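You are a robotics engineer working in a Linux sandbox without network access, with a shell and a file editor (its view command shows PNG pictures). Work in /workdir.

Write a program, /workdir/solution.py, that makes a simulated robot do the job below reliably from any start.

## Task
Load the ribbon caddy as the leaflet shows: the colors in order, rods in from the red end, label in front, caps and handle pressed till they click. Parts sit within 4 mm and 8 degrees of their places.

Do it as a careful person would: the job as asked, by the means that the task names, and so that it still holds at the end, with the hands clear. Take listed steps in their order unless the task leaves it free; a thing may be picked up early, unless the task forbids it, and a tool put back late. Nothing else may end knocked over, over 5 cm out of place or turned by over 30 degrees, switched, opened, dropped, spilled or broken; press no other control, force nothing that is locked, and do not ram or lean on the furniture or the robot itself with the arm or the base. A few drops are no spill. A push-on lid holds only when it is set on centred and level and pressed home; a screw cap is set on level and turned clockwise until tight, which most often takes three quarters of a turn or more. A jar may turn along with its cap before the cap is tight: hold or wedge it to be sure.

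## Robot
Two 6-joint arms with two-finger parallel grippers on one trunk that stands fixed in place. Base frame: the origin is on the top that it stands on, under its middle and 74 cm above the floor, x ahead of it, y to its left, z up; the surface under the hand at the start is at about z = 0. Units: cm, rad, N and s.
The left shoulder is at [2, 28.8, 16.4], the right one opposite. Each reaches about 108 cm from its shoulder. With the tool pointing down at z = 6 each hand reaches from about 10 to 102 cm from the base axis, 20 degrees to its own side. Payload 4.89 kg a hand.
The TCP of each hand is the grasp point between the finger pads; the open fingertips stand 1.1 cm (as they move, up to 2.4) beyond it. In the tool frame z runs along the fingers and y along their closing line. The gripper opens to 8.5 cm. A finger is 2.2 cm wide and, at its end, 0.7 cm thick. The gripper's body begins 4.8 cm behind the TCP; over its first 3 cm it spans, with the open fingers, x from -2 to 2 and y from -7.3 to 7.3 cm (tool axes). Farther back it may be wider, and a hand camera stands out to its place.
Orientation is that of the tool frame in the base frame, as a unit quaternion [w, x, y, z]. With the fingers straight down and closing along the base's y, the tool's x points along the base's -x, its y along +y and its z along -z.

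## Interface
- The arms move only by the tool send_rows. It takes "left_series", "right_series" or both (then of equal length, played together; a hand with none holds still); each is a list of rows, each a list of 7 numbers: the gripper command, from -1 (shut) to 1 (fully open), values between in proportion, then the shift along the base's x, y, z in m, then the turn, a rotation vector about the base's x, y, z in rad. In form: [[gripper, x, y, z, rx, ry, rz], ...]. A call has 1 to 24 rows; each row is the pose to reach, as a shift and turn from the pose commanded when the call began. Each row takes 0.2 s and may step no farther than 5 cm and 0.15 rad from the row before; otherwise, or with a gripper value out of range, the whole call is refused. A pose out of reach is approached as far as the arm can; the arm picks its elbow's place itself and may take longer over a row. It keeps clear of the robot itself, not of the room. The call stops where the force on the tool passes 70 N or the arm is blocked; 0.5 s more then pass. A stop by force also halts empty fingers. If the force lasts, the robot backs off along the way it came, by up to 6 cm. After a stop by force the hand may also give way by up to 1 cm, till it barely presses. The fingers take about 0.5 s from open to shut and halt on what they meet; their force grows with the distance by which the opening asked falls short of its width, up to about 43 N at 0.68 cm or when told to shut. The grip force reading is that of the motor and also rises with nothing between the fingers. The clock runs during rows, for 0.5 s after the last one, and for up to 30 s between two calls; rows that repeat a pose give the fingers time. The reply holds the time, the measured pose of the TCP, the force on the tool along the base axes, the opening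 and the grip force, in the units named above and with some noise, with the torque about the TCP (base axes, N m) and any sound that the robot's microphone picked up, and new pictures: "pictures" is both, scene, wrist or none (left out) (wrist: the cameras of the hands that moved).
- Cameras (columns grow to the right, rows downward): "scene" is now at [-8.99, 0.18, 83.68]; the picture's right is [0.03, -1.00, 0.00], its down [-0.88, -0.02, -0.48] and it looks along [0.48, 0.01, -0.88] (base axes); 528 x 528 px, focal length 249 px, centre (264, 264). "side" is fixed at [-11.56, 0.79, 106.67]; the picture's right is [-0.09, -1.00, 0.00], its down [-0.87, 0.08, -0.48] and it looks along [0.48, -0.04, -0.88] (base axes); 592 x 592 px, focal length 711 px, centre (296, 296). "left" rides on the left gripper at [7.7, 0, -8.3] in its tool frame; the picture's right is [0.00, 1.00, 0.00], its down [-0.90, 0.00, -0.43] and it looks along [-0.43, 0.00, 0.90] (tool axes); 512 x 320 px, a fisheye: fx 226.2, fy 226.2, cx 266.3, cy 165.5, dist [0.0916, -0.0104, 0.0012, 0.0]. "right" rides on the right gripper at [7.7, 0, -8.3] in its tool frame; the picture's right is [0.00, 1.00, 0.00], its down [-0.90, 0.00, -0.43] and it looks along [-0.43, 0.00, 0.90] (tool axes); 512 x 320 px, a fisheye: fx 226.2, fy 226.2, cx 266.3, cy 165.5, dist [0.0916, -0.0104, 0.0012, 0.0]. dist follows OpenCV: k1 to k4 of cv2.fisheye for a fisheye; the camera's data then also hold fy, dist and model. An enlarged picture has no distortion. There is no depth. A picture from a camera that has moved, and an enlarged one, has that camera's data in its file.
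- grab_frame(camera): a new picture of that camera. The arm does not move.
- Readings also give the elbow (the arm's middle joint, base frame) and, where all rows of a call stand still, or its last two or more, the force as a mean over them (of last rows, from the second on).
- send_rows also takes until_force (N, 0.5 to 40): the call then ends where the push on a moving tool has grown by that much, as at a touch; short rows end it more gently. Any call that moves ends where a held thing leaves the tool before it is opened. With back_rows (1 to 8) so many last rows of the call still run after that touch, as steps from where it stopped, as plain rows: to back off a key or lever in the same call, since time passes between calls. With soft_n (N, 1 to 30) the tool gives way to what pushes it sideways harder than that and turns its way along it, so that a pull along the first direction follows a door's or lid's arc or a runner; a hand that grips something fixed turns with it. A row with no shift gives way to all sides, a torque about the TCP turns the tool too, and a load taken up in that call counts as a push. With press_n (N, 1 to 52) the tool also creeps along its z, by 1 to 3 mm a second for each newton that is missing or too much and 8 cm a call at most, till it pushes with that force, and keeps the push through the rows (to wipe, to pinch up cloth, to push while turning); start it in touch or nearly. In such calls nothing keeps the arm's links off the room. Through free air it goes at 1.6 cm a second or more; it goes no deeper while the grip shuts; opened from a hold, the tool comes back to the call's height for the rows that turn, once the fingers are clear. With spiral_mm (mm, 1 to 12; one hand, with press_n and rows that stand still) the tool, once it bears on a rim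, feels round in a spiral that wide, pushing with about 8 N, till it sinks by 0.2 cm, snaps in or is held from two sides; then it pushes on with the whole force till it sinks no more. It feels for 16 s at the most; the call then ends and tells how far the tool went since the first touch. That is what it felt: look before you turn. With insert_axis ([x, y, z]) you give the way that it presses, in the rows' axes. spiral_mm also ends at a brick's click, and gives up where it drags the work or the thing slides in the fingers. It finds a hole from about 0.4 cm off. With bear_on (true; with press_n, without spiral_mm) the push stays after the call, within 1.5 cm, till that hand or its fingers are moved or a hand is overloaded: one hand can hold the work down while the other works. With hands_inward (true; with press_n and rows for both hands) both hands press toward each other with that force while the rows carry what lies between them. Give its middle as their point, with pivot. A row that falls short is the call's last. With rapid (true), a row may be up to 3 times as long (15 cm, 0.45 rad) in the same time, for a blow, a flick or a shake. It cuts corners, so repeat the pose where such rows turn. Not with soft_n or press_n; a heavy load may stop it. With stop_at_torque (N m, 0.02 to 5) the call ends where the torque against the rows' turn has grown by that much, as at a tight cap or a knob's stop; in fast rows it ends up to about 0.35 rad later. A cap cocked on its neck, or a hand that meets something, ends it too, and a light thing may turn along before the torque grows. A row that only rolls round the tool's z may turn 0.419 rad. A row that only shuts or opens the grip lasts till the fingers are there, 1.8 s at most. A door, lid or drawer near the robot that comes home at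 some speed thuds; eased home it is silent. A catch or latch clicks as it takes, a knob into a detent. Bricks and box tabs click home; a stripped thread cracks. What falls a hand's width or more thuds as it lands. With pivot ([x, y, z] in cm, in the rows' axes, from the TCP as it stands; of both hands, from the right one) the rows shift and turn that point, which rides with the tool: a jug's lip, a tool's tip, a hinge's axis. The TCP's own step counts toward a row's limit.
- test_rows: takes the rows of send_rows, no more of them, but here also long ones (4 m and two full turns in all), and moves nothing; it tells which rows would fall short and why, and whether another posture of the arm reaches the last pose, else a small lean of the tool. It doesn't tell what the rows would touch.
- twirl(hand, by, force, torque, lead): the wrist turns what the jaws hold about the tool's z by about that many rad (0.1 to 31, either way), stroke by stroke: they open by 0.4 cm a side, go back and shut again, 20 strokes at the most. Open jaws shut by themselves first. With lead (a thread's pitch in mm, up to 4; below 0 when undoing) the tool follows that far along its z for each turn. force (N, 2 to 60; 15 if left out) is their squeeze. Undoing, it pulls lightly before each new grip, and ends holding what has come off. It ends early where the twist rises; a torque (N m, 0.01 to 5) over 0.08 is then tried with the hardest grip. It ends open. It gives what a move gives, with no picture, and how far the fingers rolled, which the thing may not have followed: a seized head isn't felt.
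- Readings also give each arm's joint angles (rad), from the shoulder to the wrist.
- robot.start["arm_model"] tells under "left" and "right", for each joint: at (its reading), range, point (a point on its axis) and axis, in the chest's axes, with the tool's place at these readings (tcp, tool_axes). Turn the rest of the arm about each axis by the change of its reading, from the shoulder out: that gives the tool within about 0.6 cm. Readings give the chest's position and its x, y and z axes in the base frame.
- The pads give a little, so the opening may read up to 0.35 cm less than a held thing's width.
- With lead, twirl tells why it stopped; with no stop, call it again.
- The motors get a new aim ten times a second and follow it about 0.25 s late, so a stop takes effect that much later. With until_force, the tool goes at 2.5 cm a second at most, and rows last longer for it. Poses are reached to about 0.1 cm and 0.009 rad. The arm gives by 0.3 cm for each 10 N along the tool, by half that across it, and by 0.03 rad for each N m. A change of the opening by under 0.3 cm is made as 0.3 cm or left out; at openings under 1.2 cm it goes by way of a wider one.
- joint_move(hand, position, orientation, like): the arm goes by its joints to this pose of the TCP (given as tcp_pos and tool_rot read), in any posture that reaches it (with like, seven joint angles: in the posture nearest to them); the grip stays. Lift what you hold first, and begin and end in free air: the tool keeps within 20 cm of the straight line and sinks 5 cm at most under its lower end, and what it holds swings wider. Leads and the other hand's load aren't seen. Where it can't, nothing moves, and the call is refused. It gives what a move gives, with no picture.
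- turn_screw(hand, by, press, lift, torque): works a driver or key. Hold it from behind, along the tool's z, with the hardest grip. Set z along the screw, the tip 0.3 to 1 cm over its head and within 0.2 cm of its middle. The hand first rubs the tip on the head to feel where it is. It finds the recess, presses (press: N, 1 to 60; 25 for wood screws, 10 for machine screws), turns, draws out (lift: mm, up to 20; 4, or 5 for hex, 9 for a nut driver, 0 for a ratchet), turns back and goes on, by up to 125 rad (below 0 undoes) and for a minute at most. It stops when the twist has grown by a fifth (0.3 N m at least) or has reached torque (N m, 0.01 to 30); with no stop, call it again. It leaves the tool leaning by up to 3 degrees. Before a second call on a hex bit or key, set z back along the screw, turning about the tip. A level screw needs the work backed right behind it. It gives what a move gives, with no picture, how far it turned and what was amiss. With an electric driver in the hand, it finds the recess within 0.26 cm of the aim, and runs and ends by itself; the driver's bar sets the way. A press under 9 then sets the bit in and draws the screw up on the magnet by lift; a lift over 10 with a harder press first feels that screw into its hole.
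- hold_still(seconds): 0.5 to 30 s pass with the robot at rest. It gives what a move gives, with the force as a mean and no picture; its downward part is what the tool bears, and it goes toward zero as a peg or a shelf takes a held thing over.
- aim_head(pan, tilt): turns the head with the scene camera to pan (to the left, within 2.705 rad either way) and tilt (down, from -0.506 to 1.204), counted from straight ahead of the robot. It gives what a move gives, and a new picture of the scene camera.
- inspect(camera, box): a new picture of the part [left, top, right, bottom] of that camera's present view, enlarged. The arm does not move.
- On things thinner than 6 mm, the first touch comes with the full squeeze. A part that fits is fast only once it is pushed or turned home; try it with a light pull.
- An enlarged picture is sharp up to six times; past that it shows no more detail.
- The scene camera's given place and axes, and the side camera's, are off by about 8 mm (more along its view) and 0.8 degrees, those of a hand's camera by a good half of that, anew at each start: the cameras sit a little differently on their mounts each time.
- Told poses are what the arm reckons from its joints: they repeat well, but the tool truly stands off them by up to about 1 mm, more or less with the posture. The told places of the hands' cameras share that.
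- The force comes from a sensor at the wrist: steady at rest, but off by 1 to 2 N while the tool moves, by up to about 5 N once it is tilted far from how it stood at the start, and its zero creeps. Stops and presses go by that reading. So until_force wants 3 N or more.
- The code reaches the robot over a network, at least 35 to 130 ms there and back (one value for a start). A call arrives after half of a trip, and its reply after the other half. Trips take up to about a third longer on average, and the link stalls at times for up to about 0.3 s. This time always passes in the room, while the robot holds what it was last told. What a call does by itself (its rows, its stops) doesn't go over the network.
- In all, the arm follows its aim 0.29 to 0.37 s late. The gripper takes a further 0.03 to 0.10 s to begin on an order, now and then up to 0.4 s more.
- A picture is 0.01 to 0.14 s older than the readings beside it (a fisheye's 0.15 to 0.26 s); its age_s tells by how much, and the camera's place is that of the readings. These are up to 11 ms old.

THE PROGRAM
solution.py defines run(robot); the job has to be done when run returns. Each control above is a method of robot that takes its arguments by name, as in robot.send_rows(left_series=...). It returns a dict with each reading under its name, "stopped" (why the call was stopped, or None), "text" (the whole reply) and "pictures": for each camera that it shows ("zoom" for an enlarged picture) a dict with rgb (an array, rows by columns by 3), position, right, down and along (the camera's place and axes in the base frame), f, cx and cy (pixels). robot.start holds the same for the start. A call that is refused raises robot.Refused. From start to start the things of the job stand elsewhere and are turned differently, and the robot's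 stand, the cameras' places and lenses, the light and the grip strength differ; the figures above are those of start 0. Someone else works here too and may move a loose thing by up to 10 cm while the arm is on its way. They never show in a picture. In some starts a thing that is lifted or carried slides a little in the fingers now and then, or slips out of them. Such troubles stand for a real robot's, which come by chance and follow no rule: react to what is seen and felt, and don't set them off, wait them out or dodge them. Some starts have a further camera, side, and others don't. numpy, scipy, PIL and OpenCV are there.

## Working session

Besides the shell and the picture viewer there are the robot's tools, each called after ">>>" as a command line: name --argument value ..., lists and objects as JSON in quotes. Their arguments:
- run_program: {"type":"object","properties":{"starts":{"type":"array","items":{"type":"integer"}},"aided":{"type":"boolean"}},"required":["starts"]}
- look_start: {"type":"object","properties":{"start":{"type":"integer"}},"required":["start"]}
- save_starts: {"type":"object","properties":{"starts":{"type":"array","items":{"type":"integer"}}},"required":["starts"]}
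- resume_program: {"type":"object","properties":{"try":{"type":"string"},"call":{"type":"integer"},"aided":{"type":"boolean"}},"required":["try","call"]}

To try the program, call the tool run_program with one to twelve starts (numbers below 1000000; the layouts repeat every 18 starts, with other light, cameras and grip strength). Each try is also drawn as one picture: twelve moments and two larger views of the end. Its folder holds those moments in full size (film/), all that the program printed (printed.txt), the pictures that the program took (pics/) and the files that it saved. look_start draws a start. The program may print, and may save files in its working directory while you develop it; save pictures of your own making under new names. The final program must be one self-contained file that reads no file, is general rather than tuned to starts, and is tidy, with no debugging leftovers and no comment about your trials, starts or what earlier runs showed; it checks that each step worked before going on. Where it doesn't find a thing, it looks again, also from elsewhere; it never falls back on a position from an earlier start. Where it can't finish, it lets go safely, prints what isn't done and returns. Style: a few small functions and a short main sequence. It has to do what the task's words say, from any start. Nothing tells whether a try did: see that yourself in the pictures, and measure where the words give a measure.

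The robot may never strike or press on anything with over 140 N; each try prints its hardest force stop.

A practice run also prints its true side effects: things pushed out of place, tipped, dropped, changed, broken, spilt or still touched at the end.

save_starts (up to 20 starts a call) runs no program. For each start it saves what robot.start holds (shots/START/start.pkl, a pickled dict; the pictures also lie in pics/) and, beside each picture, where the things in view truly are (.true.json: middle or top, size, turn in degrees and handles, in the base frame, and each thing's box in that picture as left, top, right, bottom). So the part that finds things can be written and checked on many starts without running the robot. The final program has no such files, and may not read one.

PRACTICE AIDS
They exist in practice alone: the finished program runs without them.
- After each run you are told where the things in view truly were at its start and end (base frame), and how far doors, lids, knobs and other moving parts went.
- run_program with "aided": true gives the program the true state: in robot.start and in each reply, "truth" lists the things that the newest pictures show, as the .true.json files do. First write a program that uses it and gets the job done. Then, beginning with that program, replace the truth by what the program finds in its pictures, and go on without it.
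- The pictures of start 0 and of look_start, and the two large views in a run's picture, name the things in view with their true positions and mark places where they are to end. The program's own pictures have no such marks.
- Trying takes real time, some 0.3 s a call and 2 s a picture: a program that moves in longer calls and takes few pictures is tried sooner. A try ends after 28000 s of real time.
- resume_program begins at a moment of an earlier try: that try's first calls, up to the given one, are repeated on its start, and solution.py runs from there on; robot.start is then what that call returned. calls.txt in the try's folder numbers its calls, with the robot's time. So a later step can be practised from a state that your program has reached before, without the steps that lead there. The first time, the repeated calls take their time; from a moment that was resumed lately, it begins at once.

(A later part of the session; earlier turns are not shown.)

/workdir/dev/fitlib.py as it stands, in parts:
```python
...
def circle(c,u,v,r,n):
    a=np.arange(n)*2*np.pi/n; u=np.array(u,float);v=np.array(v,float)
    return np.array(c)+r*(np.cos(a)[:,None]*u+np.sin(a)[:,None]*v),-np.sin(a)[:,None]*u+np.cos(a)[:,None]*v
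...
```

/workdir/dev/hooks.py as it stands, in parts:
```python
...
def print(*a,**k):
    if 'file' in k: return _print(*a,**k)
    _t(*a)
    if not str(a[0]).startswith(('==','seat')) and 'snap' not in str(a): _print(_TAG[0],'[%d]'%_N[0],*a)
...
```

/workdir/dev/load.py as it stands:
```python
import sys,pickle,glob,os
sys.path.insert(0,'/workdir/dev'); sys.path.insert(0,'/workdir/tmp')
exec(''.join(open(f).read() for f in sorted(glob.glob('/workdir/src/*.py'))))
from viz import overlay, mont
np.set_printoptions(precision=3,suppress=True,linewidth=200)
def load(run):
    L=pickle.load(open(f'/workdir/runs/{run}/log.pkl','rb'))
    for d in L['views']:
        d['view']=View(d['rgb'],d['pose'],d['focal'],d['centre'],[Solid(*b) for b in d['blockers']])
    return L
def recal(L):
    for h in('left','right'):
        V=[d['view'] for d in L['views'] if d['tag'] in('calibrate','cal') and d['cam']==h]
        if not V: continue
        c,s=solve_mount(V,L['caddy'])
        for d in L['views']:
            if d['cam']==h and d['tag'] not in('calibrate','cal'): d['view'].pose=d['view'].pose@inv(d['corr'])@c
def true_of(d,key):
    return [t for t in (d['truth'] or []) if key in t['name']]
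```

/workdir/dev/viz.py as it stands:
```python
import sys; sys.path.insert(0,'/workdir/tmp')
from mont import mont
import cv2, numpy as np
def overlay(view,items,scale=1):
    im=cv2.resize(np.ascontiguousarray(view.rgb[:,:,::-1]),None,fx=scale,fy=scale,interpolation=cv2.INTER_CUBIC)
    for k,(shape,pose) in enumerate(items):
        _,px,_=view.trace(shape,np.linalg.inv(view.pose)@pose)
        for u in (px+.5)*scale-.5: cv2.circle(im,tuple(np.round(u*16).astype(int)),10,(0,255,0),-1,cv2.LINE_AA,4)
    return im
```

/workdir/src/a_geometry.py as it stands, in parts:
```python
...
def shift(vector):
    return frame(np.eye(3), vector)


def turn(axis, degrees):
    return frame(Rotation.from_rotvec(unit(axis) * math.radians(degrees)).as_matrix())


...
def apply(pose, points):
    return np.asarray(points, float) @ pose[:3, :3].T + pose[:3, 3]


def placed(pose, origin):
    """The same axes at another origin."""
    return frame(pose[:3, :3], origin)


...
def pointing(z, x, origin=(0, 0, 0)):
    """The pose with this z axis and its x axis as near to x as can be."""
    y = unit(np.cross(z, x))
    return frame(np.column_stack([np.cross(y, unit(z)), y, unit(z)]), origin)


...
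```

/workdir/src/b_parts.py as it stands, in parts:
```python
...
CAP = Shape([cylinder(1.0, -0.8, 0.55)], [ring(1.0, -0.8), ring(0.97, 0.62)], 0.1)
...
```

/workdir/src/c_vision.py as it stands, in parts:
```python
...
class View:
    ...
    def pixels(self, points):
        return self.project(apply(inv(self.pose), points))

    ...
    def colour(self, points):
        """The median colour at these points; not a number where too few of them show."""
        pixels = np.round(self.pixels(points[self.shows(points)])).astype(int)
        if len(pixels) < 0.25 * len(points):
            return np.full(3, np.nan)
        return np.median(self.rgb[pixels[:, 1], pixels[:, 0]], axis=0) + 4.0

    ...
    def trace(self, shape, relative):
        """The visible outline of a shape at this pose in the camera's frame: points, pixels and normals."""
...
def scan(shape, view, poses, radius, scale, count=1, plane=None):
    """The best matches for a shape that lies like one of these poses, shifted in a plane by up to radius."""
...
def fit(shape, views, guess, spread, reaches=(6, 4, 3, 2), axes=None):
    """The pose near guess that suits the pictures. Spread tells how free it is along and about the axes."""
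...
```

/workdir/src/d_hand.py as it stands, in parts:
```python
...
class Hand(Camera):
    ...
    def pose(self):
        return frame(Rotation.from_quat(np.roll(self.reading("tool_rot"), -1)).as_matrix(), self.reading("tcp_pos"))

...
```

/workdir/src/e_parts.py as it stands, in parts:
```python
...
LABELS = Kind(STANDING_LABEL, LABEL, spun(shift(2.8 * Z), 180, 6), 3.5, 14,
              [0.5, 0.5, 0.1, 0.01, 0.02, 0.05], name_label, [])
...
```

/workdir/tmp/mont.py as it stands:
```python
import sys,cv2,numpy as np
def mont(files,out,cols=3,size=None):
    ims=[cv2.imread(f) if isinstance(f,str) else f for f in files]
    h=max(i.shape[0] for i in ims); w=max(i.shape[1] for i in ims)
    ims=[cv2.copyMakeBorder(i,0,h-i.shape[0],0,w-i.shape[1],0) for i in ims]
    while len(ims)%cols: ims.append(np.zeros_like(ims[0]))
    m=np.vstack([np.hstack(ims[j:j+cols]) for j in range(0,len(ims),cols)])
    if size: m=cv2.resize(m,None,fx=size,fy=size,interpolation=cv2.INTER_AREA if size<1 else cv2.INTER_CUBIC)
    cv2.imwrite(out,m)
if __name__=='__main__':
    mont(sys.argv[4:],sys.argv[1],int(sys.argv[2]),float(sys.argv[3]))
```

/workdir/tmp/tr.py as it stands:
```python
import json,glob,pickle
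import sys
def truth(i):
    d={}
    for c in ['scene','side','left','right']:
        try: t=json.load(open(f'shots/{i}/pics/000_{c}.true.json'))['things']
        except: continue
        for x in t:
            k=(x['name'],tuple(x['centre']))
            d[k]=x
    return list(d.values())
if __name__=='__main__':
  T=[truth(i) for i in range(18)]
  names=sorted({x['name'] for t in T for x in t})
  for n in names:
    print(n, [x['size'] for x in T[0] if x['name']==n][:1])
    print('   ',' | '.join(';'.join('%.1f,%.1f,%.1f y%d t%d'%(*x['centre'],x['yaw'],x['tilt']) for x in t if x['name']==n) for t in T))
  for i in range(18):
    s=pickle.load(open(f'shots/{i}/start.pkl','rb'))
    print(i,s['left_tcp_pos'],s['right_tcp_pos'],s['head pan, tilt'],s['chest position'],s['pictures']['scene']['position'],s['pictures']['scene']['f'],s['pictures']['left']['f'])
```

```bash
cd /workdir; tail -25 runs/031_start0/trace.txt; echo; grep -n "missing" runs/031_start4/trace.txt; sed -n '/== rod/,$p' runs/031_start4/trace.txt | cut -c1-150
```

```text
[401] == red reel call 401 t 403
[407] push left take left -0.00 F [-0.4  1.1  3. ]
[413] load left moved [ 0.01 -0.03 -0.07] [ 1.75 -0.67  0.29] at [-0.03 -0.03  1.42]
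[416] push right hand_over left -0.08 F [-4.4  0.  -1.5]
[422] caddy 0.79 [0.02 0.01 0.  ] 0.00
[423] load right moved [ 0.14 -0.05 -0.21] [-0.44  3.73 -0.3 ] at [ 0.15 -0.05  3.15]
[426] push right feel_in left 0.59 F [-1.4  0.6  1.4]
[429] seat red reel 0.73 [-0.07 -0.17  0.07]
[429] == pink reel call 429 t 441
[435] push right take left -0.04 F [-1.3  0.3  0.9]
[441] load right moved [-0.1   0.   -0.01] [-2.3   0.74  0.17] at [-0.11  0.    1.47]
[444] push left hand_over left -0.01 F [-0.9  0.8  3.8]
[450] caddy 0.80 [ 0.02  0.04 -0.  ] -0.04
[451] load left moved [ 0.11 -0.06  0.04] [  0.12 -20.52   0.54] at [ 0.19 -0.06  3.46]
[454] push left feel_in left 0.54 F [-2.   0.3  1. ]
[457] seat pink reel 0.7 [-0.08 -0.19 -0.05]
[457] == white reel call 457 t 480
[513] push left take left 0.02 F [-1.3 -0.9 -0.8]
[528] Trying again: the left hand finds no free way.
[541] Trying again: the left hand finds no free way.
[554] Trying again: the left hand finds no free way.
[567] Trying again: the left hand finds no free way.
[568] Stopped: a step failed four times. Not done: white reel, rod, rod, cap, cap, handle, label.
[571] push left withdraw left 3.26 F [-1.  -0.3  0.5]
[577] == end call 577 t 559

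2:[72] missing ['label']
[535] == rod1 call 535 t 561
[538] caddy 0.83 [ 0.01 -0.02  0.  ] 0.02
[544] push right take left -0.01 F [ 0.7 -0.5 -0.5]
[552] push left brace left 0.03 F [ 1.8  1.4 -2.3]
[553] locate ROD_HEAD 0.65 [ 0.02 -0.1   0.15]
[553] locate ROD_END 0.87 [ 0.08 -0.    0.33]
[555] push right feel_in left -0.06 F [ 1.8 -0.4 -0.5]
[558] push right feel_in left -0.06 F [ 1.  -0.2  0. ]
[559] locate HOLE 0.48 [-0.02 -0.    0.06]
[559] tip [ 0.01  0.   -0.3 ]
[561] locate HOLE 0.50 [-0.02 -0.    0.06]
[561] tip [ 0.04  0.   -0.1 ]
[562] push right thread left 0.08 F [ 2.2 -2.5 -3.5]
[565] == rod0 call 565 t 608
[568] caddy 0.82 [ 0.    0.08 -0.  ] 0.09
[584] push right take left -0.04 F [ 0.9 -0.3 -0.7]
[599] push left brace left -0.02 F [ 2.   1.6 -1.5]
[600] locate ROD_HEAD 0.66 [ 0.06 -0.07  0.18]
[600] locate ROD_END 0.87 [0.14 0.   0.03]
[602] push right feel_in left -0.02 F [ 1.7 -1.4 -0.6]
[605] push right feel_in left 0.02 F [ 0.9 -1.1 -1. ]
[606] locate HOLE 0.25 [0.06 0.   0.16]
[606] tip [-0.13 -0.   -0.24]
[608] locate HOLE 0.23 [0.04 0.   0.16]
[608] tip [-0.09 -0.   -0.04]
[609] push right thread left 0.15 F [ 1.5 -0.7 -0.8]
[612] == cap0 call 612 t 658
[615] caddy 0.79 [0.01 0.05 0.  ] -0.05
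[621] push left take left -0.06 F [ 1.1  1.2 -1. ]
[627] push right brace left -0.01 F [ 1.6 -0.4  0. ]
[630] locate ROD_STUB 0.44 [-0.07 -0.   -0.02]
[632] load left moved [ 0.67  0.02 -0.58] [ 0.   13.05 -0.01] at [-0.02  0.02  1.45]
[634] push left feel_in left 1.88 F [ 2.3  1.9 -2.6]
[636] push left feel_in left 1.90 F [ 2.   2.6 -2.1]
[638] push left feel_in left 1.88 F [ 2.   2.1 -2.6]
[640] push left feel_in left 1.86 F [ 2.2  2.1 -2.9]
[642] push left feel_in left 0.96 F [ 2.7  1.1 -1.4]
[644] push left feel_in left 1.41 F [ 2.   2.2 -2.4]
[646] push left feel_in left 1.78 F [ 1.8  2.7 -2.9]
[648] push left feel_in left 1.79 F [ 2.   2.7 -2.9]
[650] push left feel_in left 1.85 F [ 1.5  2.1 -2.8]
[652] push left feel_in left 1.77 F [ 2.7  1.4 -2.5]
[654] push left feel_in left 1.67 F [ 2.6  2.8 -2.5]
[656] push left feel_in left 1.71 F [ 2.2  2.  -2.8]
[658] push left feel_in left 1.70 F [ 2.5  2.5 -2.5]
[660] push left feel_in left 1.74 F [ 1.8  3.1 -2.5]
[662] push left feel_in left 1.72 F [ 1.9  2.5 -2.3]
[664] push left feel_in left 1.69 F [ 2.1  2.1 -2.1]
[666] push left feel_in left 1.69 F [ 2.7  1.7 -2.4]
[668] push left feel_in left 1.68 F [ 1.7  2.2 -2.5]
[670] push left feel_in left 1.71 F [ 2.3  2.8 -2.4]
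[671] Trying again: the cap does not go in.
[675] caddy 0.80 [ 0.02 -0.    0.  ] -0.00
[678] push right brace left 0.04 F [ 1.3  0.1 -0.2]
[681] locate ROD_STUB 0.45 [-0.11 -0.    0.01]
[683] load left moved [-0.27 -0.01  0.3 ] [-0.08  0.31 -0.09] at [-0.29  0.01  1.75]
[685] push left feel_in left 0.34 F [ 2.4  3.4 -2.5]
[690]   [690] sound [('heard', 'snap')]
[694] seat cap 0.64 [ 0.1  -0.04  0.24]
[695] == cap1 call 695 t 763
[698] caddy 0.80 [-0.05 -0.    0.  ] 0.06
[704] push left take left -0.04 F [-0.6 -0.2 -0.2]
[708] Trying again: the left hand missed the cap.
[711] caddy 0.80 [0. 0. 0.] 0.04
[726] push left take left 0.02 F [ 2.1  2.1 -1.7]
[732] push right brace left 0.02 F [ 1.6  0.  -0.7]
[744] locate ROD_STUB 0.49 [-0.07 -0.   -0.01]
[746] load left moved [ 0.27  0.03 -0.2 ] [0.22 2.44 0.07] at [-0.44  0.03  1.94]
[748] push left feel_in left 0.35 F [ 2.   2.4 -1.7]
[753]   [753] sound [('heard', 'snap')]
[757] seat cap 0.59 [ 0.14 -0.03 -0.29]
[758] == handle call 758 t 832
[763] caddy 0.79 [0.03 0.01 0.  ] 0.02
[769] push right take left 0.03 F [ 1.4  0.2 -0.6]
[775] load right moved [-0.01  0.11 -0.1 ] [0.34 0.12 0.29] at [-0.03  0.11  2.1 ]
[777] push right feel_in left -0.02 F [ 2.5  0.1 -0.2]
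[789]   [789] sound [('heard', 'snap')]
[793] seat handle 0.8 [ 0.01 -0.01 -0.13]
[793] == label call 793 t 880
[798] caddy 0.74 [0.   0.02 0.  ] -0.00
[853] Trying again: the label is nowhere to be seen.
[859] caddy 0.74 [ 0.02 -0.01 -0.  ] 0.02
[914] Trying again: the label is nowhere to be seen.
[920] caddy 0.73 [0.01 0.02 0.  ] -0.00
[975] Trying again: the label is nowhere to be seen.
[981] caddy 0.74 [-0.02 -0.   -0.  ] 0.01
[1036] Trying again: the label is nowhere to be seen.
[1036] Stopped: a step failed four times. Not done: label.
[1040] == end call 1040 t 1174
```

View /workdir/runs/031_start0/film.png

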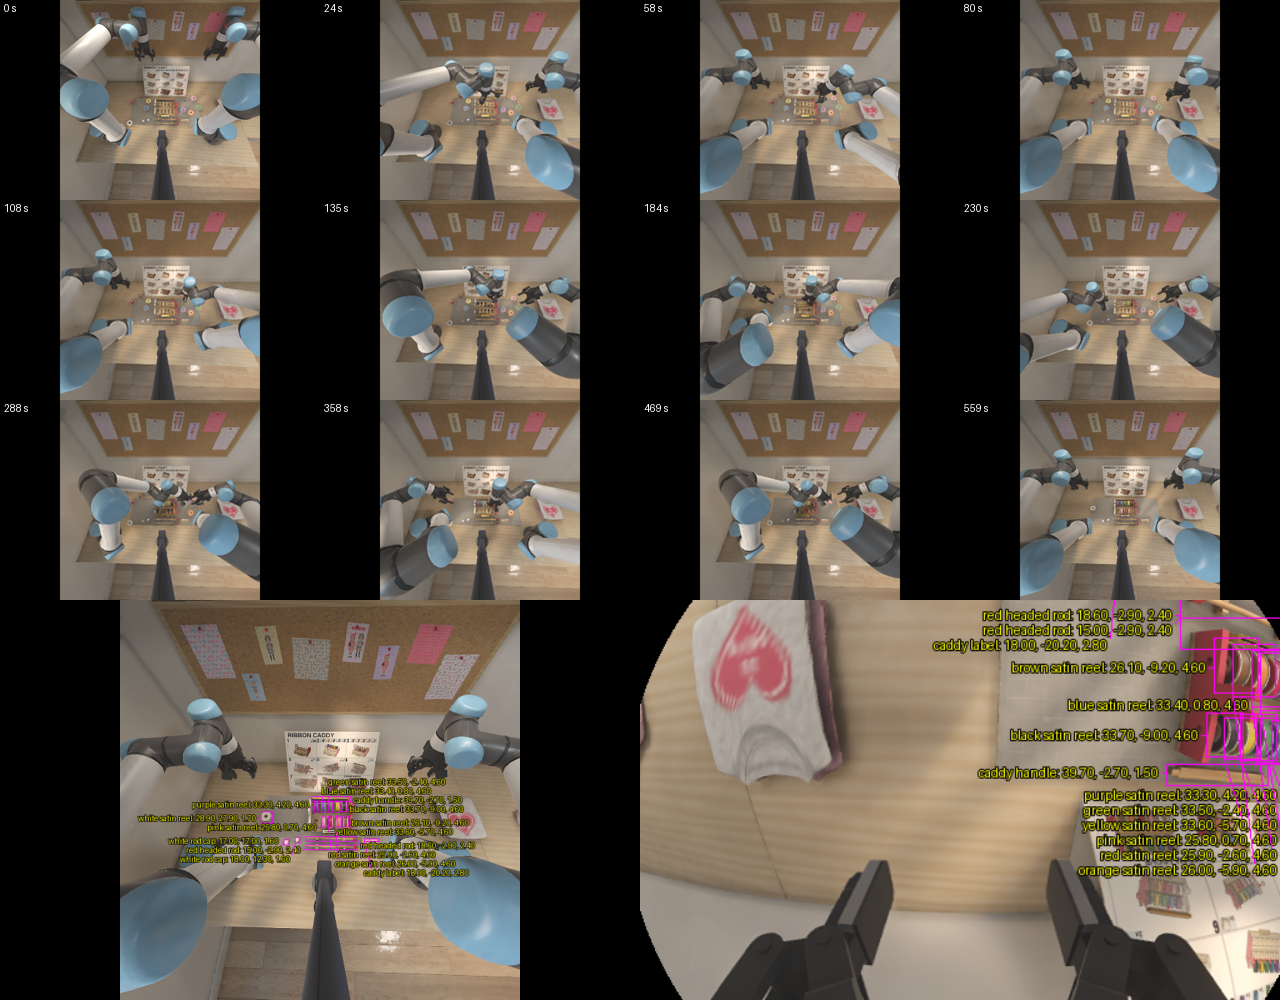

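```bash
cd /workdir && cat > tmp/t_label.py <<'EOF'
exec(open('/workdir/dev/load.py').read())
ims=[]
for run in sys.argv[1:]:
    L=load(run); n=0
    T=[t for t in L['views'][0]['truth'] if 'label' in t['name']]
    for i,d in enumerate(L['views']):
        if d['tag']!='regard' : continue
        v=d['view']; c=L['caddy']
        if norm(apply(inv(c),d['point'])[:2]-[-11,-18])>3: continue
        n+=1
        if n>2: break
        kind=LABELS
        origin = shift([*d['point'][:2], 0])
        roughs = scan(kind.shape, v, [origin @ rest for rest in kind.rests], 12, 0.1, 6, origin @ shift(kind.top * Z))
        for r in roughs:
            if r.quality<0.35: continue
            f=fit(kind.shape,[v],r.pose,kind.spread)
            if f.quality<0.4: continue
            p=f.pose
            card=v.colour(apply(p, np.linspace([0, -2.5, 1], [0, 2.5, 1])))
            st=[v.colour(apply(p, np.linspace([x, -3.1, -0.8], [x, 3.1, -0.8]))) for x in(-0.55,0.55)]
            print(run,i,apply(inv(c),p[:3,3]).round(1),'%.2f %.2f'%(r.quality,f.quality),card,st,apply(inv(p), v.pose[:3, 3]))
        px=v.pixels(apply(c,[-11.4,-17.5,2.8])).astype(int)
        ims.append(cv2.resize(np.ascontiguousarray(v.rgb[px[1]-80:px[1]+80,px[0]-80:px[0]+80,::-1]),(480,480)))
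cv2.imwrite('tmp/a.png',np.hstack(ims))
EOF
timeout 550 python3 tmp/t_label.py 031_start0 031_start4
```

```text
031_start0 19 [-12.1 -17.4   2.7] 0.67 0.89 [213.5 196.  175.5] [array([185., 161., 122.]), array([244. , 230. , 208.5])] [-6.713 -0.094 29.764]
031_start0 19 [-15.5  -7.1   2.7] 0.49 0.50 [80. 67. 61.] [array([106.5, 103. ,  95.5]), array([169. , 135.5,  97.5])] [ -2.495 -10.542  29.783]
031_start0 19 [-2.8 -9.1  2.7] 0.47 0.69 [nan nan nan] [array([nan, nan, nan]), array([nan, nan, nan])] [-7.135 15.822 30.235]
031_start0 19 [ -4.4 -10.4   2.7] 0.43 0.46 [109.5  82.5  69.5] [array([97., 91., 83.]), array([nan, nan, nan])] [-4.839 14.425 30.293]
031_start4 19 [-11.9 -17.6   2.6] 0.71 0.65 [85.  85.5 84. ] [array([82., 78., 65.]), array([96.5, 94.5, 92.5])] [-7.9   -0.709 29.39 ]
031_start4 19 [-6.5 -7.1  2.6] 0.46 0.54 [108.5  98.   80. ] [array([166., 149., 122.]), array([nan, nan, nan])] [-11.062 -11.349  29.894]
031_start4 19 [-15.2  -8.4   2.7] 0.46 0.51 [82. 83. 81.] [array([109., 109., 104.]), array([159.5, 132.5, 100.5])] [-2.326 -9.62  29.857]
031_start4 112 [-12.  -17.6   2.6] 0.71 0.65 [81.  82.  75.5] [array([84.5, 82. , 72. ]), array([95.5, 95.5, 92. ])] [-5.585 -0.504 29.878]
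```

View /workdir/tmp/a.png

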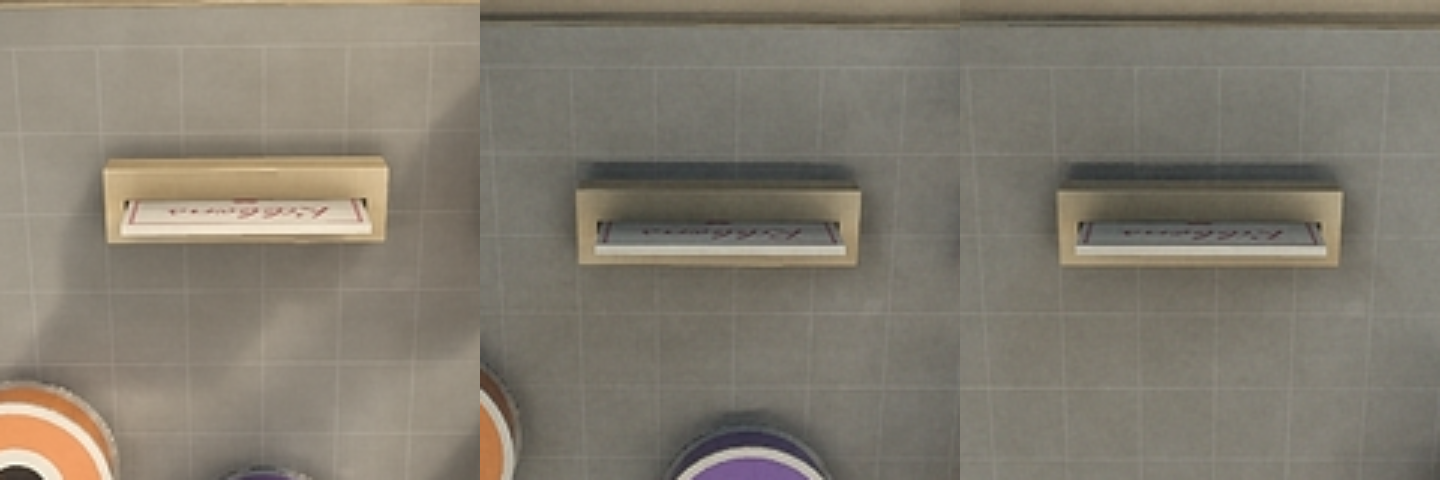

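```bash
cd /workdir && cat dev/viz.py tmp/viz.py 2>/dev/null | head -40; cat > tmp/t_label2.py <<'EOF'
exec(open('/workdir/dev/load.py').read())
ims=[]
def ov(v,shape,p,half=80,size=480):
    px=v.pixels(p[:3,3]).astype(int); s=size/(2*half)
    im=cv2.resize(np.ascontiguousarray(v.rgb[px[1]-half:px[1]+half,px[0]-half:px[0]+half,::-1]),(size,size),interpolation=cv2.INTER_CUBIC)
    _,q,_=v.trace(shape,inv(v.pose)@p)
    for a in (q-(px-half)+.5)*s-.5: cv2.circle(im,(int(round(a[0])),int(round(a[1]))),1,(0,255,0),-1)
    return im
for run,i in (('031_start0',19),('031_start4',19),('031_start4',112)):
    L=load(run); d=L['views'][i]; v=d['view']; kind=LABELS
    T=[t for t in d['truth'] if 'label' in t['name']]; print(T)
    origin = shift([*d['point'][:2], 0])
    r = scan(kind.shape, v, [origin @ rest for rest in kind.rests], 12, 0.1, 6, origin @ shift(kind.top * Z))[0]
    f=fit(kind.shape,[v],r.pose,kind.spread); print(r.pose[:3,3],f.pose[:3,3],f.quality)
    for dx in(-.6,-.3,.3,.6):
        g=fit(kind.shape,[v],shift(dx*X)@r.pose,kind.spread); print('  ',g.pose[:3,3],g.quality)
    ims.append(ov(v,kind.shape,f.pose))
cv2.imwrite('tmp/a.png',np.hstack(ims))
EOF
timeout 550 python3 tmp/t_label2.py
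```

```text
import sys; sys.path.insert(0,'/workdir/tmp')
from mont import mont
import cv2, numpy as np
def overlay(view,items,scale=1):
    im=cv2.resize(np.ascontiguousarray(view.rgb[:,:,::-1]),None,fx=scale,fy=scale,interpolation=cv2.INTER_CUBIC)
    for k,(shape,pose) in enumerate(items):
        _,px,_=view.trace(shape,np.linalg.inv(view.pose)@pose)
        for u in (px+.5)*scale-.5: cv2.circle(im,tuple(np.round(u*16).astype(int)),10,(0,255,0),-1,cv2.LINE_AA,4)
    return im
[{'name': 'caddy label', 'centre': [18.0, -20.2, 2.8], 'size': [5.6, 0.2, 3.4], 'yaw': -90.0, 'tilt': 0, 'foot_top_z': [1.1, 4.5]}]
[ 17.815 -20.264   2.8  ] [ 17.913 -20.281   2.852] 0.8905326642774172
   [ 17.411 -20.254   2.758] 0.4653245326912869
   [ 17.651 -20.28    2.762] 0.6829836859030023
   [ 17.983 -20.277   2.906] 0.827675950052231
   [ 17.983 -20.277   2.904] 0.8287841558334882
[{'name': 'caddy label', 'centre': [18.0, -15.2, 2.8], 'size': [5.6, 0.2, 3.4], 'yaw': -90.0, 'tilt': 0, 'foot_top_z': [1.1, 4.5]}]
[ 17.675 -15.171   2.8  ] [ 17.777 -15.181   2.737] 0.6517580389302954
   [ 17.352 -15.157   2.77 ] 0.41889790268915655
   [ 17.653 -15.165   2.78 ] 0.6362870556921609
   [ 17.908 -15.174   2.99 ] 0.7368598918631482
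   [ 18.073 -15.175   2.96 ] 0.8162227603213998
[{'name': 'caddy label', 'centre': [18.0, -15.2, 2.8], 'size': [5.6, 0.2, 3.4], 'yaw': -90.0, 'tilt': 0, 'foot_top_z': [1.1, 4.5]}]
[ 17.753 -15.165   2.8  ] [ 17.687 -15.13    2.731] 0.6469941388406063
   [ 17.492 -15.097   2.721] 0.4779941639963188
   [ 17.683 -15.125   2.74 ] 0.6347269978523191
   [ 18.093 -15.146   2.973] 0.806351405177504
   [ 18.096 -15.148   2.967] 0.8049024894001325
```

View /workdir/tmp/a.png

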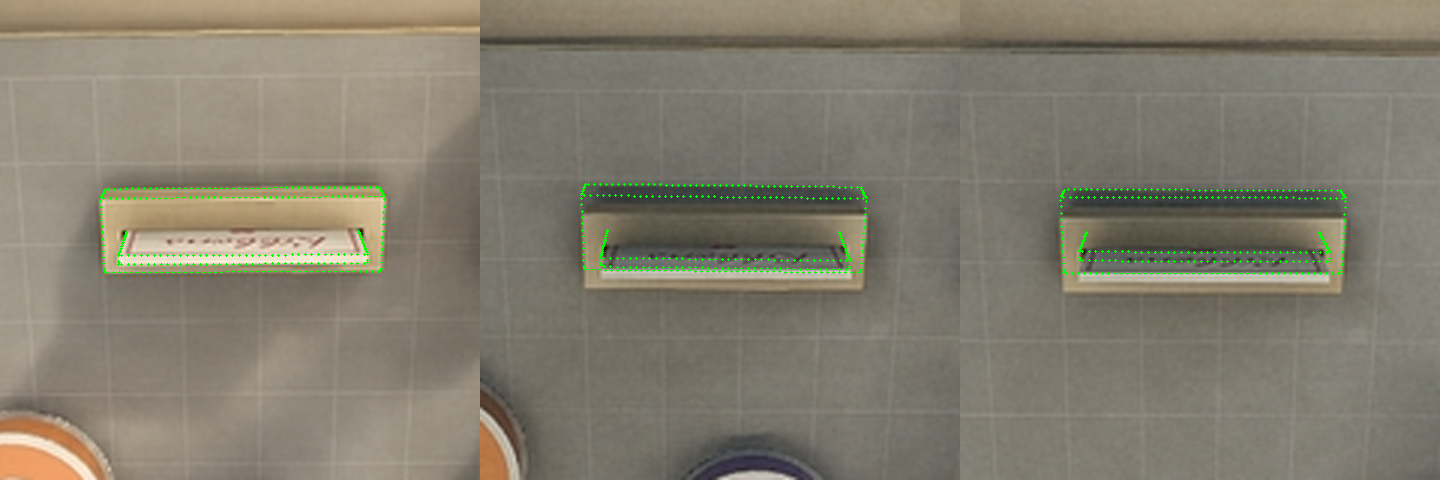

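```bash
cd /workdir && ls -la --time-style=full-iso runs/031_start0 runs/031_start4 | cut -c20-; ls -la --time-style=full-iso runs/008_*/ | grep -E "film.png|runs" | cut -c20-; grep -n "" runs/031_start0/calls.txt | sed -n '456,535p' | cut -c1-110 | awk '{print $1,$2,$3,$4,$5,$6,$7}' | uniq -f1 | head -40
```

```text
 agent     4096 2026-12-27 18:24:15.186761727 +0000 .
 agent     4096 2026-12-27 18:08:35.482803929 +0000 ..
 agent    12371 1970-01-01 00:00:00.000000000 +0000 calls.txt
 agent     4096 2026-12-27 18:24:15.142761729 +0000 film
 agent  1244445 1970-01-01 00:00:00.000000000 +0000 film.png
 agent 57832145 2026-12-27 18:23:43.374763156 +0000 log.pkl
 agent     4096 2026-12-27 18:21:28.560161980 +0000 pics
 agent      374 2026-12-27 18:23:43.382763156 +0000 printed.txt
 agent    65945 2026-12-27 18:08:35.488923728 +0000 solution.py
 agent     4634 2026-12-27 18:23:43.286763160 +0000 trace.txt



 agent      4096 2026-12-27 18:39:59.674719312 +0000 .
 agent      4096 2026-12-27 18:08:35.482803929 +0000 ..
 agent     22517 1970-01-01 00:00:00.000000000 +0000 calls.txt
 agent      4096 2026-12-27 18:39:59.574719316 +0000 film
 agent   1194144 1970-01-01 00:00:00.000000000 +0000 film.png
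 agent 146168678 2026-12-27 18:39:07.798721641 +0000 log.pkl
 agent     16384 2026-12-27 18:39:02.612484902 +0000 pics
 agent       415 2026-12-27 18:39:07.810721641 +0000 printed.txt
 agent     65945 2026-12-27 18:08:34.661248757 +0000 solution.py
 agent      8788 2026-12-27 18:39:07.518721654 +0000 trace.txt

 agent  1186514 1970-01-01 00:00:00.000000000 +0000 film.png

 agent  1250044 1970-01-01 00:00:00.000000000 +0000 film.png

 agent  1154505 1970-01-01 00:00:00.000000000 +0000 film.png

 agent  1228662 1970-01-01 00:00:00.000000000 +0000 film.png

 agent  963598 1970-01-01 00:00:00.000000000 +0000 film.png
456:456 480.2 s send_rows   
457:457 480.3 s inspect   
458:458 481.7 s test_rows   
459:459 481.8 s test_rows   
460:460 481.9 s test_rows   
461:461 482.4 s test_rows   
462:462 482.6 s test_rows   
463:463 482.7 s test_rows   
464:464 482.9 s test_rows   
465:465 483.0 s test_rows   
466:466 483.1 s test_rows   
467:467 483.3 s test_rows   
468:468 483.4 s test_rows   
469:469 483.7 s test_rows   
470:470 483.9 s test_rows   
471:471 484.1 s test_rows   
472:472 484.3 s test_rows   
473:473 484.4 s test_rows   
474:474 484.5 s test_rows   
475:475 484.7 s test_rows   
476:476 484.9 s test_rows   
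477:477 485.2 s test_rows   
478:478 485.4 s test_rows   
479:479 485.6 s test_rows   
480:480 486.0 s test_rows   
481:481 486.1 s test_rows   
482:482 486.2 s test_rows   
483:483 486.4 s test_rows   
484:484 486.5 s test_rows   
485:485 486.8 s test_rows   
486:486 487.0 s test_rows   
487:487 487.1 s test_rows   
488:488 487.8 s test_rows   
489:489 487.9 s test_rows   
490:490 488.0 s test_rows   
491:491 488.3 s test_rows   
492:492 488.5 s test_rows   
493:493 488.6 s test_rows   
494:494 490.9 s test_rows   
495:495 494.9 s send_rows   
```

```bash
cd /workdir && cat dev/fake.py; python3 - <<'EOF'
exec(open('/workdir/dev/load.py').read())
L=load('031_start4')
for i,d in enumerate(L['views']):
    if d['step'] in('cap0','cap1'): print(i,d['call'],d['tag'],d['cam'],[ (t['centre'],t['yaw'],t['tilt']) for t in true_of(d,'cap') if 'rod cap' in t['name']], d['tools']['left'][:3,3], d['openings']['left'])
EOF
```

```text
# kinematic stand-in for planner tests
class Fake:
    def __init__(s,k):
        s.start=pickle.load(open(f'/workdir/shots/{k}/start.pkl','rb')); s.r={a:b for a,b in s.start.items()}; s.r['stopped']=None
        ch=frame(np.transpose(s.r['chest axes']),s.r['chest position']); s.arms={h:Arm(s.r['arm_model'][h],ch) for h in('left','right')}; s.n=0
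    def test_rows(s,**k): s.n+=1; return {'text':'every row is in reach'}
    def send_rows(s,**k):
        for h in ('left','right'):
            if h+'_series' not in k: continue
            A=s.arms[h]; q=np.array(s.r[h+'_joint angles']); P=frame(Rotation.from_quat(np.roll(s.r[h+'_tool_rot'],-1)).as_matrix(),s.r[h+'_tcp_pos'])
            for row in k[h+'_series']:
                pose=placed(twist([0,0,0,*row[4:]])@P,P[:3,3]+100*np.array(row[1:4]))
                for _ in range(4):
                    tool,pt,ax=A.stance(q); miss=np.r_[(pose-tool)[:3,3]/30,rotvec(pose@inv(tool))]
                    q=np.clip(q+np.linalg.lstsq(np.hstack([np.cross(ax,tool[:3,3]-pt)/30,ax]).T,miss,rcond=1e-3)[0],*A.limits)
            s.r[h+'_joint angles']=list(q); s.r[h+'_tcp_pos']=list(pose[:3,3]); s.r[h+'_tool_rot']=list(np.roll(Rotation.from_matrix(pose[:3,:3]).as_quat(),1)); s.r[h+'_opening']=(row[0]+1)*4.26
            s.r[h+'_elbow']=pt[3]
        return dict(s.r)
from tr import truth
def fake_bench(k):
    b=Bench(Fake(k)); T=truth(k)
    rod=max((t for t in T if 'headed' in t['name']),key=lambda t:t['centre'][0])['centre']
    b.caddy=shift([rod[0]+10.8,rod[1]+.25,0]); b.fixtures=WALLS+moved(LEAFLET.solids,shift([14.5,0,.5])@turn(Y,30))
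    for h in b.hands: h.caddy=b.caddy
    return b,T

def restore(b,S):
    b.caddy=S['caddy']; b.fixtures=[Solid(*x) for x in S['fixtures']]
    for p,(a,c,d) in zip(b.parts,S['parts']): p.pose,p.place,p.seated=a,c,d
    for h,s in zip(b.hands,S['hands']):
        for k,v in s.items(): setattr(h,k,v if k!='load' or v is None else b.parts[v])
84 615 regard left [([18.0, 17.3, 1.6], -90.0, 0), ([16.4, 23.3, 1.6], -172.0, 0)] [30.93  2.4  23.07] 3.05
85 618 examine left [([18.0, 17.3, 1.6], -90.0, 0), ([16.4, 23.3, 1.6], -172.0, 0)] [23.82 20.57  8.01] 3.05
86 630 slip_on left [([33.4, 16.0, 7.1], -179.0, 91), ([16.4, 23.3, 1.6], -172.0, 0)] [33.42 17.76  8.22] 2.0
87 632 check_load left [([33.2, 15.5, 4.4], -179.0, 91), ([16.4, 23.3, 1.6], -172.0, 0)] [33.23 17.2   5.53] 2.0
88 675 regard left [([31.5, 2.5, 21.2], -108.0, 39), ([16.4, 23.3, 1.6], -172.0, 0)] [31.    2.52 23.13] 1.97
89 681 slip_on left [([33.4, 15.1, 7.3], -179.0, 93), ([16.4, 23.3, 1.6], -172.0, 0)] [33.4  17.    8.05] 1.97
90 683 check_load left [([33.2, 14.7, 4.5], -179.0, 93), ([16.4, 23.3, 1.6], -172.0, 0)] [33.28 16.56  5.24] 1.97
91 694 check_seat left [([33.3, 13.2, 4.5], -180.0, 90), ([16.4, 23.3, 1.6], -172.0, 0)] [33.27 18.17  7.59] 3.0
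92 698 regard left [([33.3, 13.2, 4.5], -180.0, 90), ([16.4, 23.3, 1.6], -172.0, 0)] [30.99  2.49 23.08] 3.0
93 701 examine left [([33.3, 13.2, 4.5], -180.0, 90), ([16.4, 23.3, 1.6], -172.0, 0)] [22.8  21.6   8.04] 3.32
94 711 regard left [([33.3, 13.2, 4.5], -180.0, 90), ([18.7, 14.7, 1.6], -172.0, 0)] [30.95  2.47 23.07] 3.21
95 714 regard left [([33.3, 13.2, 4.5], -180.0, 90), ([18.7, 14.7, 1.6], -172.0, 0)] [16.94 23.31 24.8 ] 3.21
96 723 examine left [([33.3, 13.2, 4.5], -180.0, 90), ([18.7, 14.7, 1.6], -172.0, 0)] [21.99 20.29  7.99] 3.21
97 744 slip_on left [([33.3, 13.2, 4.5], -180.0, 90), ([26.2, 16.0, 7.0], 0.0, 91)] [26.48 17.85  8.17] 1.97
98 746 check_load left [([33.3, 13.2, 4.5], -180.0, 90), ([25.6, 15.4, 4.5], -1.0, 91)] [25.85 17.28  5.63] 1.97
99 757 check_seat left [([33.3, 13.2, 4.5], -180.0, 90), ([25.8, 13.2, 4.5], 0.0, 90)] [26.34 17.77  8.38] 2.97
```

```bash
cd /workdir && cat > tmp/t_cap.py <<'EOF'
exec(open('/workdir/dev/load.py').read())
def ov(v,shape,p,half=80,size=480,at=None):
    px=v.pixels((p if at is None else at)[:3,3]).astype(int); s=size/(2*half)
    im=cv2.resize(cv2.getRectSubPix(np.ascontiguousarray(v.rgb[:,:,::-1]),(2*half,2*half),(px[0]-.5,px[1]-.5)),(size,size),interpolation=cv2.INTER_CUBIC)
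    _,q,_=v.trace(shape,inv(v.pose)@p)
    for a in (q-(px-half)+.5)*s-.5: cv2.circle(im,(int(round(a[0])),int(round(a[1]))),1,(0,255,0),-1)
    return im
if __name__=='__main__':
  L=load('031_start4'); rows=[]
  for i in (87,98):
    d=L['views'][i]; v=d['view']; tool=d['tools']['left']; guess=tool@d['grips']['left']; shape=CAP; roll=.03
    plane = pointing(v.pose[:3, 3] - guess[:3, 3], tool[:3, 0], guess[:3, 3])
    pivot = placed(tool, guess[:3, 3])
    poses = [shift(depth * plane[:3, 2]) @ pivot @ turn(Y, degrees) @ inv(pivot) @ guess
             for depth in (-0.8, -0.4, 0, 0.4, 0.8) for degrees in range(-24, 25, 6)]
    starts = [guess, scan(shape, v, poses, 1.5, 0.05, plane=plane)[0].pose]
    F=[fit(shape, [v], start, [0.4, 0.1, 0.4, roll, 0.1, 0.03], axes=tool) for start in starts]
    print(d['grips']['left'][:3,3],[(round(f.quality,2),(inv(tool)@f.pose)[:3,3]) for f in F], v.rgb.shape)
    rows.append(np.hstack([ov(v,shape,p,160,at=guess) for p in (guess,F[0].pose,F[1].pose)]))
  cv2.imwrite('tmp/a.png',np.vstack(rows))
EOF
python3 tmp/t_cap.py
```

```text
[-0.69   0.     2.034] [(np.float64(0.38), array([-0.866,  0.014,  2.215])), (np.float64(0.44), array([-0.021,  0.018,  1.454]))] (512, 512, 3)
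[-0.718  0.     2.137] [(np.float64(0.61), array([-0.443,  0.03 ,  1.941])), (np.float64(0.4), array([-0.09 ,  0.044,  1.582]))] (512, 512, 3)
```

View /workdir/tmp/a.png

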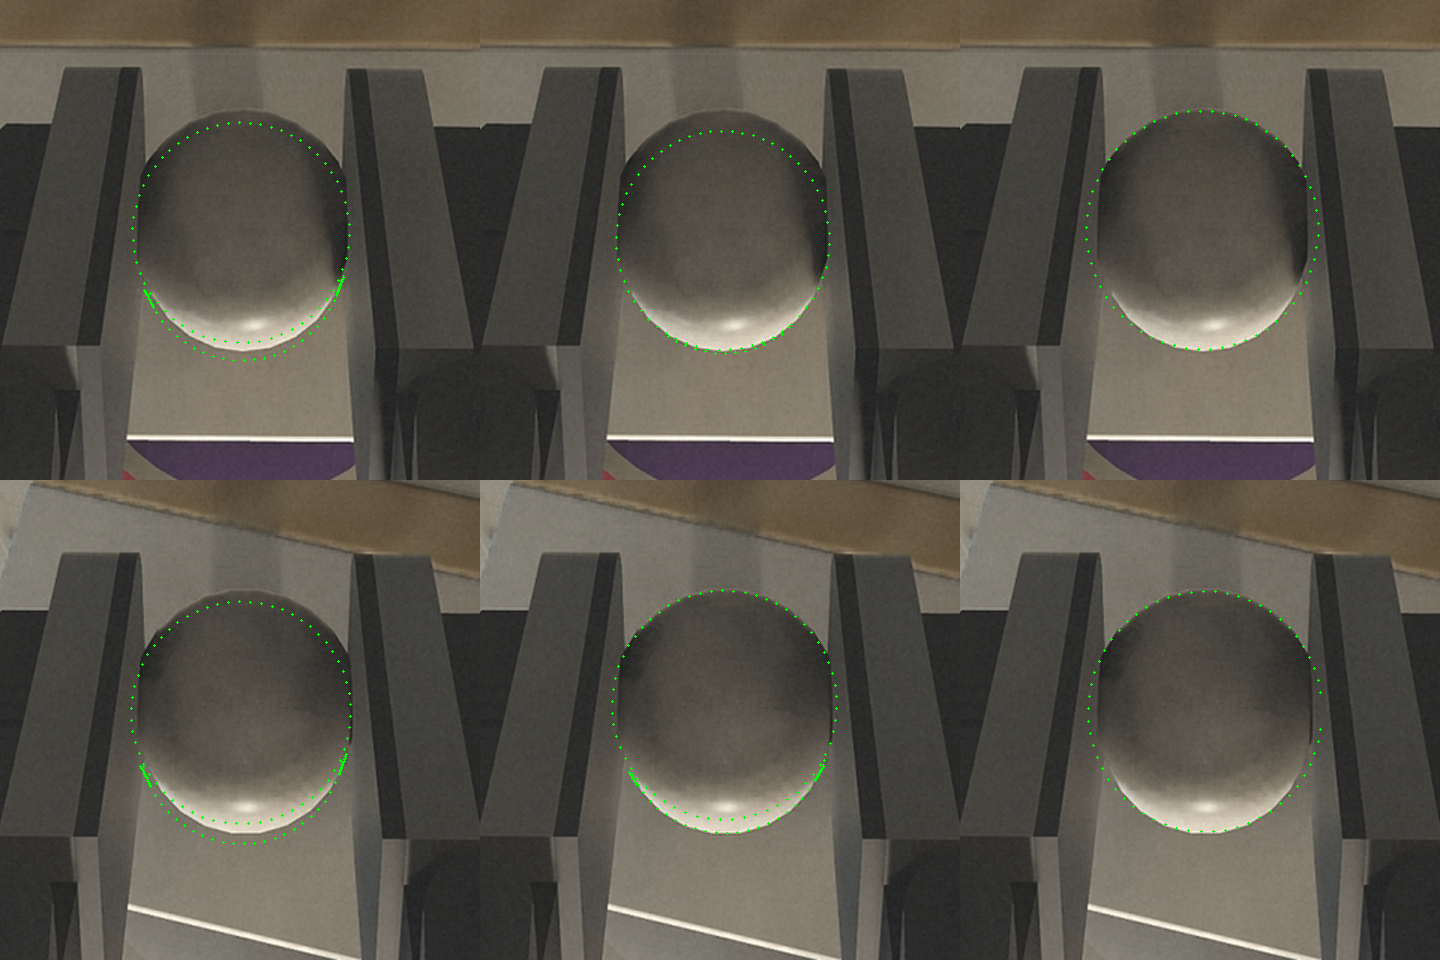

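```bash
cd /workdir && grep -hE "load|seat " runs/031_start0/trace.txt | cut -c1-110; echo; grep -hE "load|seat " runs/031_start4/trace.txt | head -30| cut -c1-110; cat > tmp/t_white.py <<'EOF'
exec(open('/workdir/dev/load.py').read())
L=load('031_start0')
for i,d in enumerate(L['views']):
    if d['step']=='white reel': print(i,d['call'],d['tag'],d['cam'],d['tools']['left'],d['tools']['right'][:3,3])
S=L['states']['white reel']; print(S['hands'][0]['load'],S['hands'][0]['grip'])
EOF
python3 tmp/t_white.py; sed -n '495,530p' runs/031_start0/calls.txt | awk '{print $4}' | uniq -c
```

```text
[84] load right moved [-0.1   0.01 -0.04] [0.43 0.06 0.41] at [-0.13  0.01  1.45]
[94] load left moved [ 0.07 -0.04  0.03] [-1.02  8.19  0.2 ] at [ 0.18 -0.04  3.46]
[100] seat black reel 0.73 [-0.09 -0.19 -0.07]
[112] load left moved [ 0.02 -0.02 -0.07] [-0.82  0.05  0.06] at [ 0.01 -0.02  1.37]
[127] load right moved [ 0.13 -0.09 -0.24] [ 0.05 -1.77  0.51] at [ 0.18 -0.09  3.28]
[133] seat yellow reel 0.73 [-0.11 -0.16  0.02]
[145] load right moved [-0.09  0.03 -0.04] [-0.19 -0.87  0.26] at [-0.07  0.03  1.44]
[155] load left moved [ 0.13 -0.05 -0.02] [-0.65 29.07  0.14] at [ 0.15 -0.05  3.46]
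[161] seat green reel 0.73 [-0.09 -0.22 -0.05]
[173] load left moved [ 0.26 -0.04 -0.34] [1.84 6.74 0.1 ] at [ 0.19 -0.04  1.73]
[183] load right moved [ 0.19 -0.04 -0.27] [-0.04 12.77  0.12] at [ 0.21 -0.04  3.17]
[189] seat blue reel 0.73 [-0.09 -0.17  0.01]
[201] load right moved [-0.07  0.02 -0.02] [-0.47  0.13  0.5 ] at [-0.05  0.02  1.51]
[211] load left moved [ 0.11 -0.01  0.01] [-1.76 -2.12  0.21] at [ 0.15 -0.01  3.43]
[217] seat purple reel 0.72 [-0.06 -0.2  -0.02]
[229] load left moved [ 0.06 -0.02 -0.06] [ 2.12 -1.01 -0.09] at [ 0.09 -0.02  1.64]
[239] load right moved [ 0.14 -0.08 -0.24] [  0.28 -26.96   0.49] at [ 0.17 -0.08  3.24]
[245] seat brown reel 0.74 [-0.08 -0.14 -0.04]
[385] load right moved [-0.02  0.01 -0.01] [-0.12  0.09  0.22] at [-0.01  0.01  1.58]
[395] load left moved [ 0.09 -0.03  0.01] [-1.17 -2.33  0.25] at [ 0.12 -0.03  3.49]
[401] seat orange reel 0.72 [-0.08 -0.17 -0.05]
[413] load left moved [ 0.01 -0.03 -0.07] [ 1.75 -0.67  0.29] at [-0.03 -0.03  1.42]
[423] load right moved [ 0.14 -0.05 -0.21] [-0.44  3.73 -0.3 ] at [ 0.15 -0.05  3.15]
[429] seat red reel 0.73 [-0.07 -0.17  0.07]
[441] load right moved [-0.1   0.   -0.01] [-2.3   0.74  0.17] at [-0.11  0.    1.47]
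[451] load left moved [ 0.11 -0.06  0.04] [  0.12 -20.52   0.54] at [ 0.19 -0.06  3.46]
[457] seat pink reel 0.7 [-0.08 -0.19 -0.05]

[84] load right moved [-0.03 -0.05  0.01] [-0.53  0.19  0.12] at [-0.01 -0.05  1.6 ]
[94] load left moved [ 0.07 -0.    0.02] [-0.32 -9.73  0.35] at [ 0.09 -0.    3.48]
[100] seat black reel 0.69 [-0.12 -0.19  0.07]
[112] load left moved [ 0.1   0.03 -0.02] [0.89 0.13 0.05] at [0.1  0.03 1.59]
[122] load right moved [ 0.07  0.   -0.3 ] [ 0.33 -3.3   0.23] at [0.07 0.   3.15]
[128] seat yellow reel 0.71 [-0.08 -0.18  0.01]
[151] load right moved [-0.1  -0.04  0.02] [-0.01 -0.04 -0.09] at [ 0.25 -0.04  1.8 ]
[161] load left moved [ 0.07 -0.    0.02] [0.44 2.22 0.43] at [ 0.13 -0.    3.45]
[167] seat green reel 0.73 [-0.08 -0.26  0.07]
[179] load left moved [ 0.04  0.03 -0.  ] [-0.    0.09  0.03] at [0.03 0.03 1.48]
[189] load right moved [ 0.09 -0.01 -0.29] [0.41 1.37 0.18] at [ 0.14 -0.01  3.15]
[195] seat blue reel 0.72 [-0.06 -0.16  0.02]
[213] load right moved [-0.06 -0.03  0.04] [-0.2   0.08  0.19] at [-0.06 -0.03  1.48]
[223] load left moved [ 0.09 -0.04 -0.01] [-0.33 -4.07  0.02] at [ 0.06 -0.04  3.41]
[229] seat purple reel 0.73 [-0.1  -0.24  0.05]
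[293] load left moved [-0.03  0.03 -0.  ] [ 0.07 -0.02  0.46] at [0.51 0.03 1.65]
[303] load right moved [ 0.06  0.06 -0.23] [-0.58  0.59 -0.46] at [0.19 0.06 3.25]
[309] seat brown reel 0.72 [-0.06 -0.16  0.  ]
[321] load right moved [-0.05 -0.05  0.04] [ 0.04  0.06 -0.01] at [-0.08 -0.05  1.61]
[331] load left moved [0.13 0.01 0.01] [-0.17 10.24 -0.03] at [0.22 0.01 3.5 ]
[337] seat orange reel 0.73 [-0.13 -0.23 -0.02]
[349] load left moved [ 0.05  0.05 -0.01] [-0.8  -0.18  0.01] at [0.   0.05 1.7 ]
[359] load right moved [ 0.08  0.04 -0.3 ] [ -0.54 -20.71  -0.13] at [0.15 0.04 3.2 ]
[365] seat red reel 0.74 [-0.07 -0.18 -0.04]
[377] load right moved [-0.05 -0.04  0.  ] [-0.75 -0.12  0.13] at [-0.02 -0.04  1.44]
[387] load left moved [0.07 0.02 0.02] [-0.76  1.36 -0.45] at [0.13 0.02 3.49]
[393] seat pink reel 0.71 [-0.11 -0.24  0.05]
[519] load left moved [ 0.02  0.01 -0.03] [ 0.3   0.12 -0.13] at [-0.01  0.01  1.43]
[529] load right moved [ 0.03  0.04 -0.27] [ -0.18 -24.78  -0.31] at [0.06 0.04 3.19]
[535] seat white reel 0.68 [-0.09 -0.2   0.  ]
68 496 examine left [[-0.062 -0.989 -0.133 15.52 ]
 [-0.891 -0.005  0.455 24.84 ]
 [-0.45   0.147 -0.881  9.1  ]
 [ 0.     0.     0.     1.   ]] [ 32.27 -30.59  18.14]
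None [[-0.819  0.574  0.009  0.186]
 [-0.01   0.002 -1.    -0.06 ]
 [-0.574 -0.819  0.004  3.461]
 [ 0.     0.     0.     1.   ]]
      1 send_rows
      1 inspect
     15 test_rows
      5 send_rows
     12 test_rows
      1 send_rows
      1 test_rows
```

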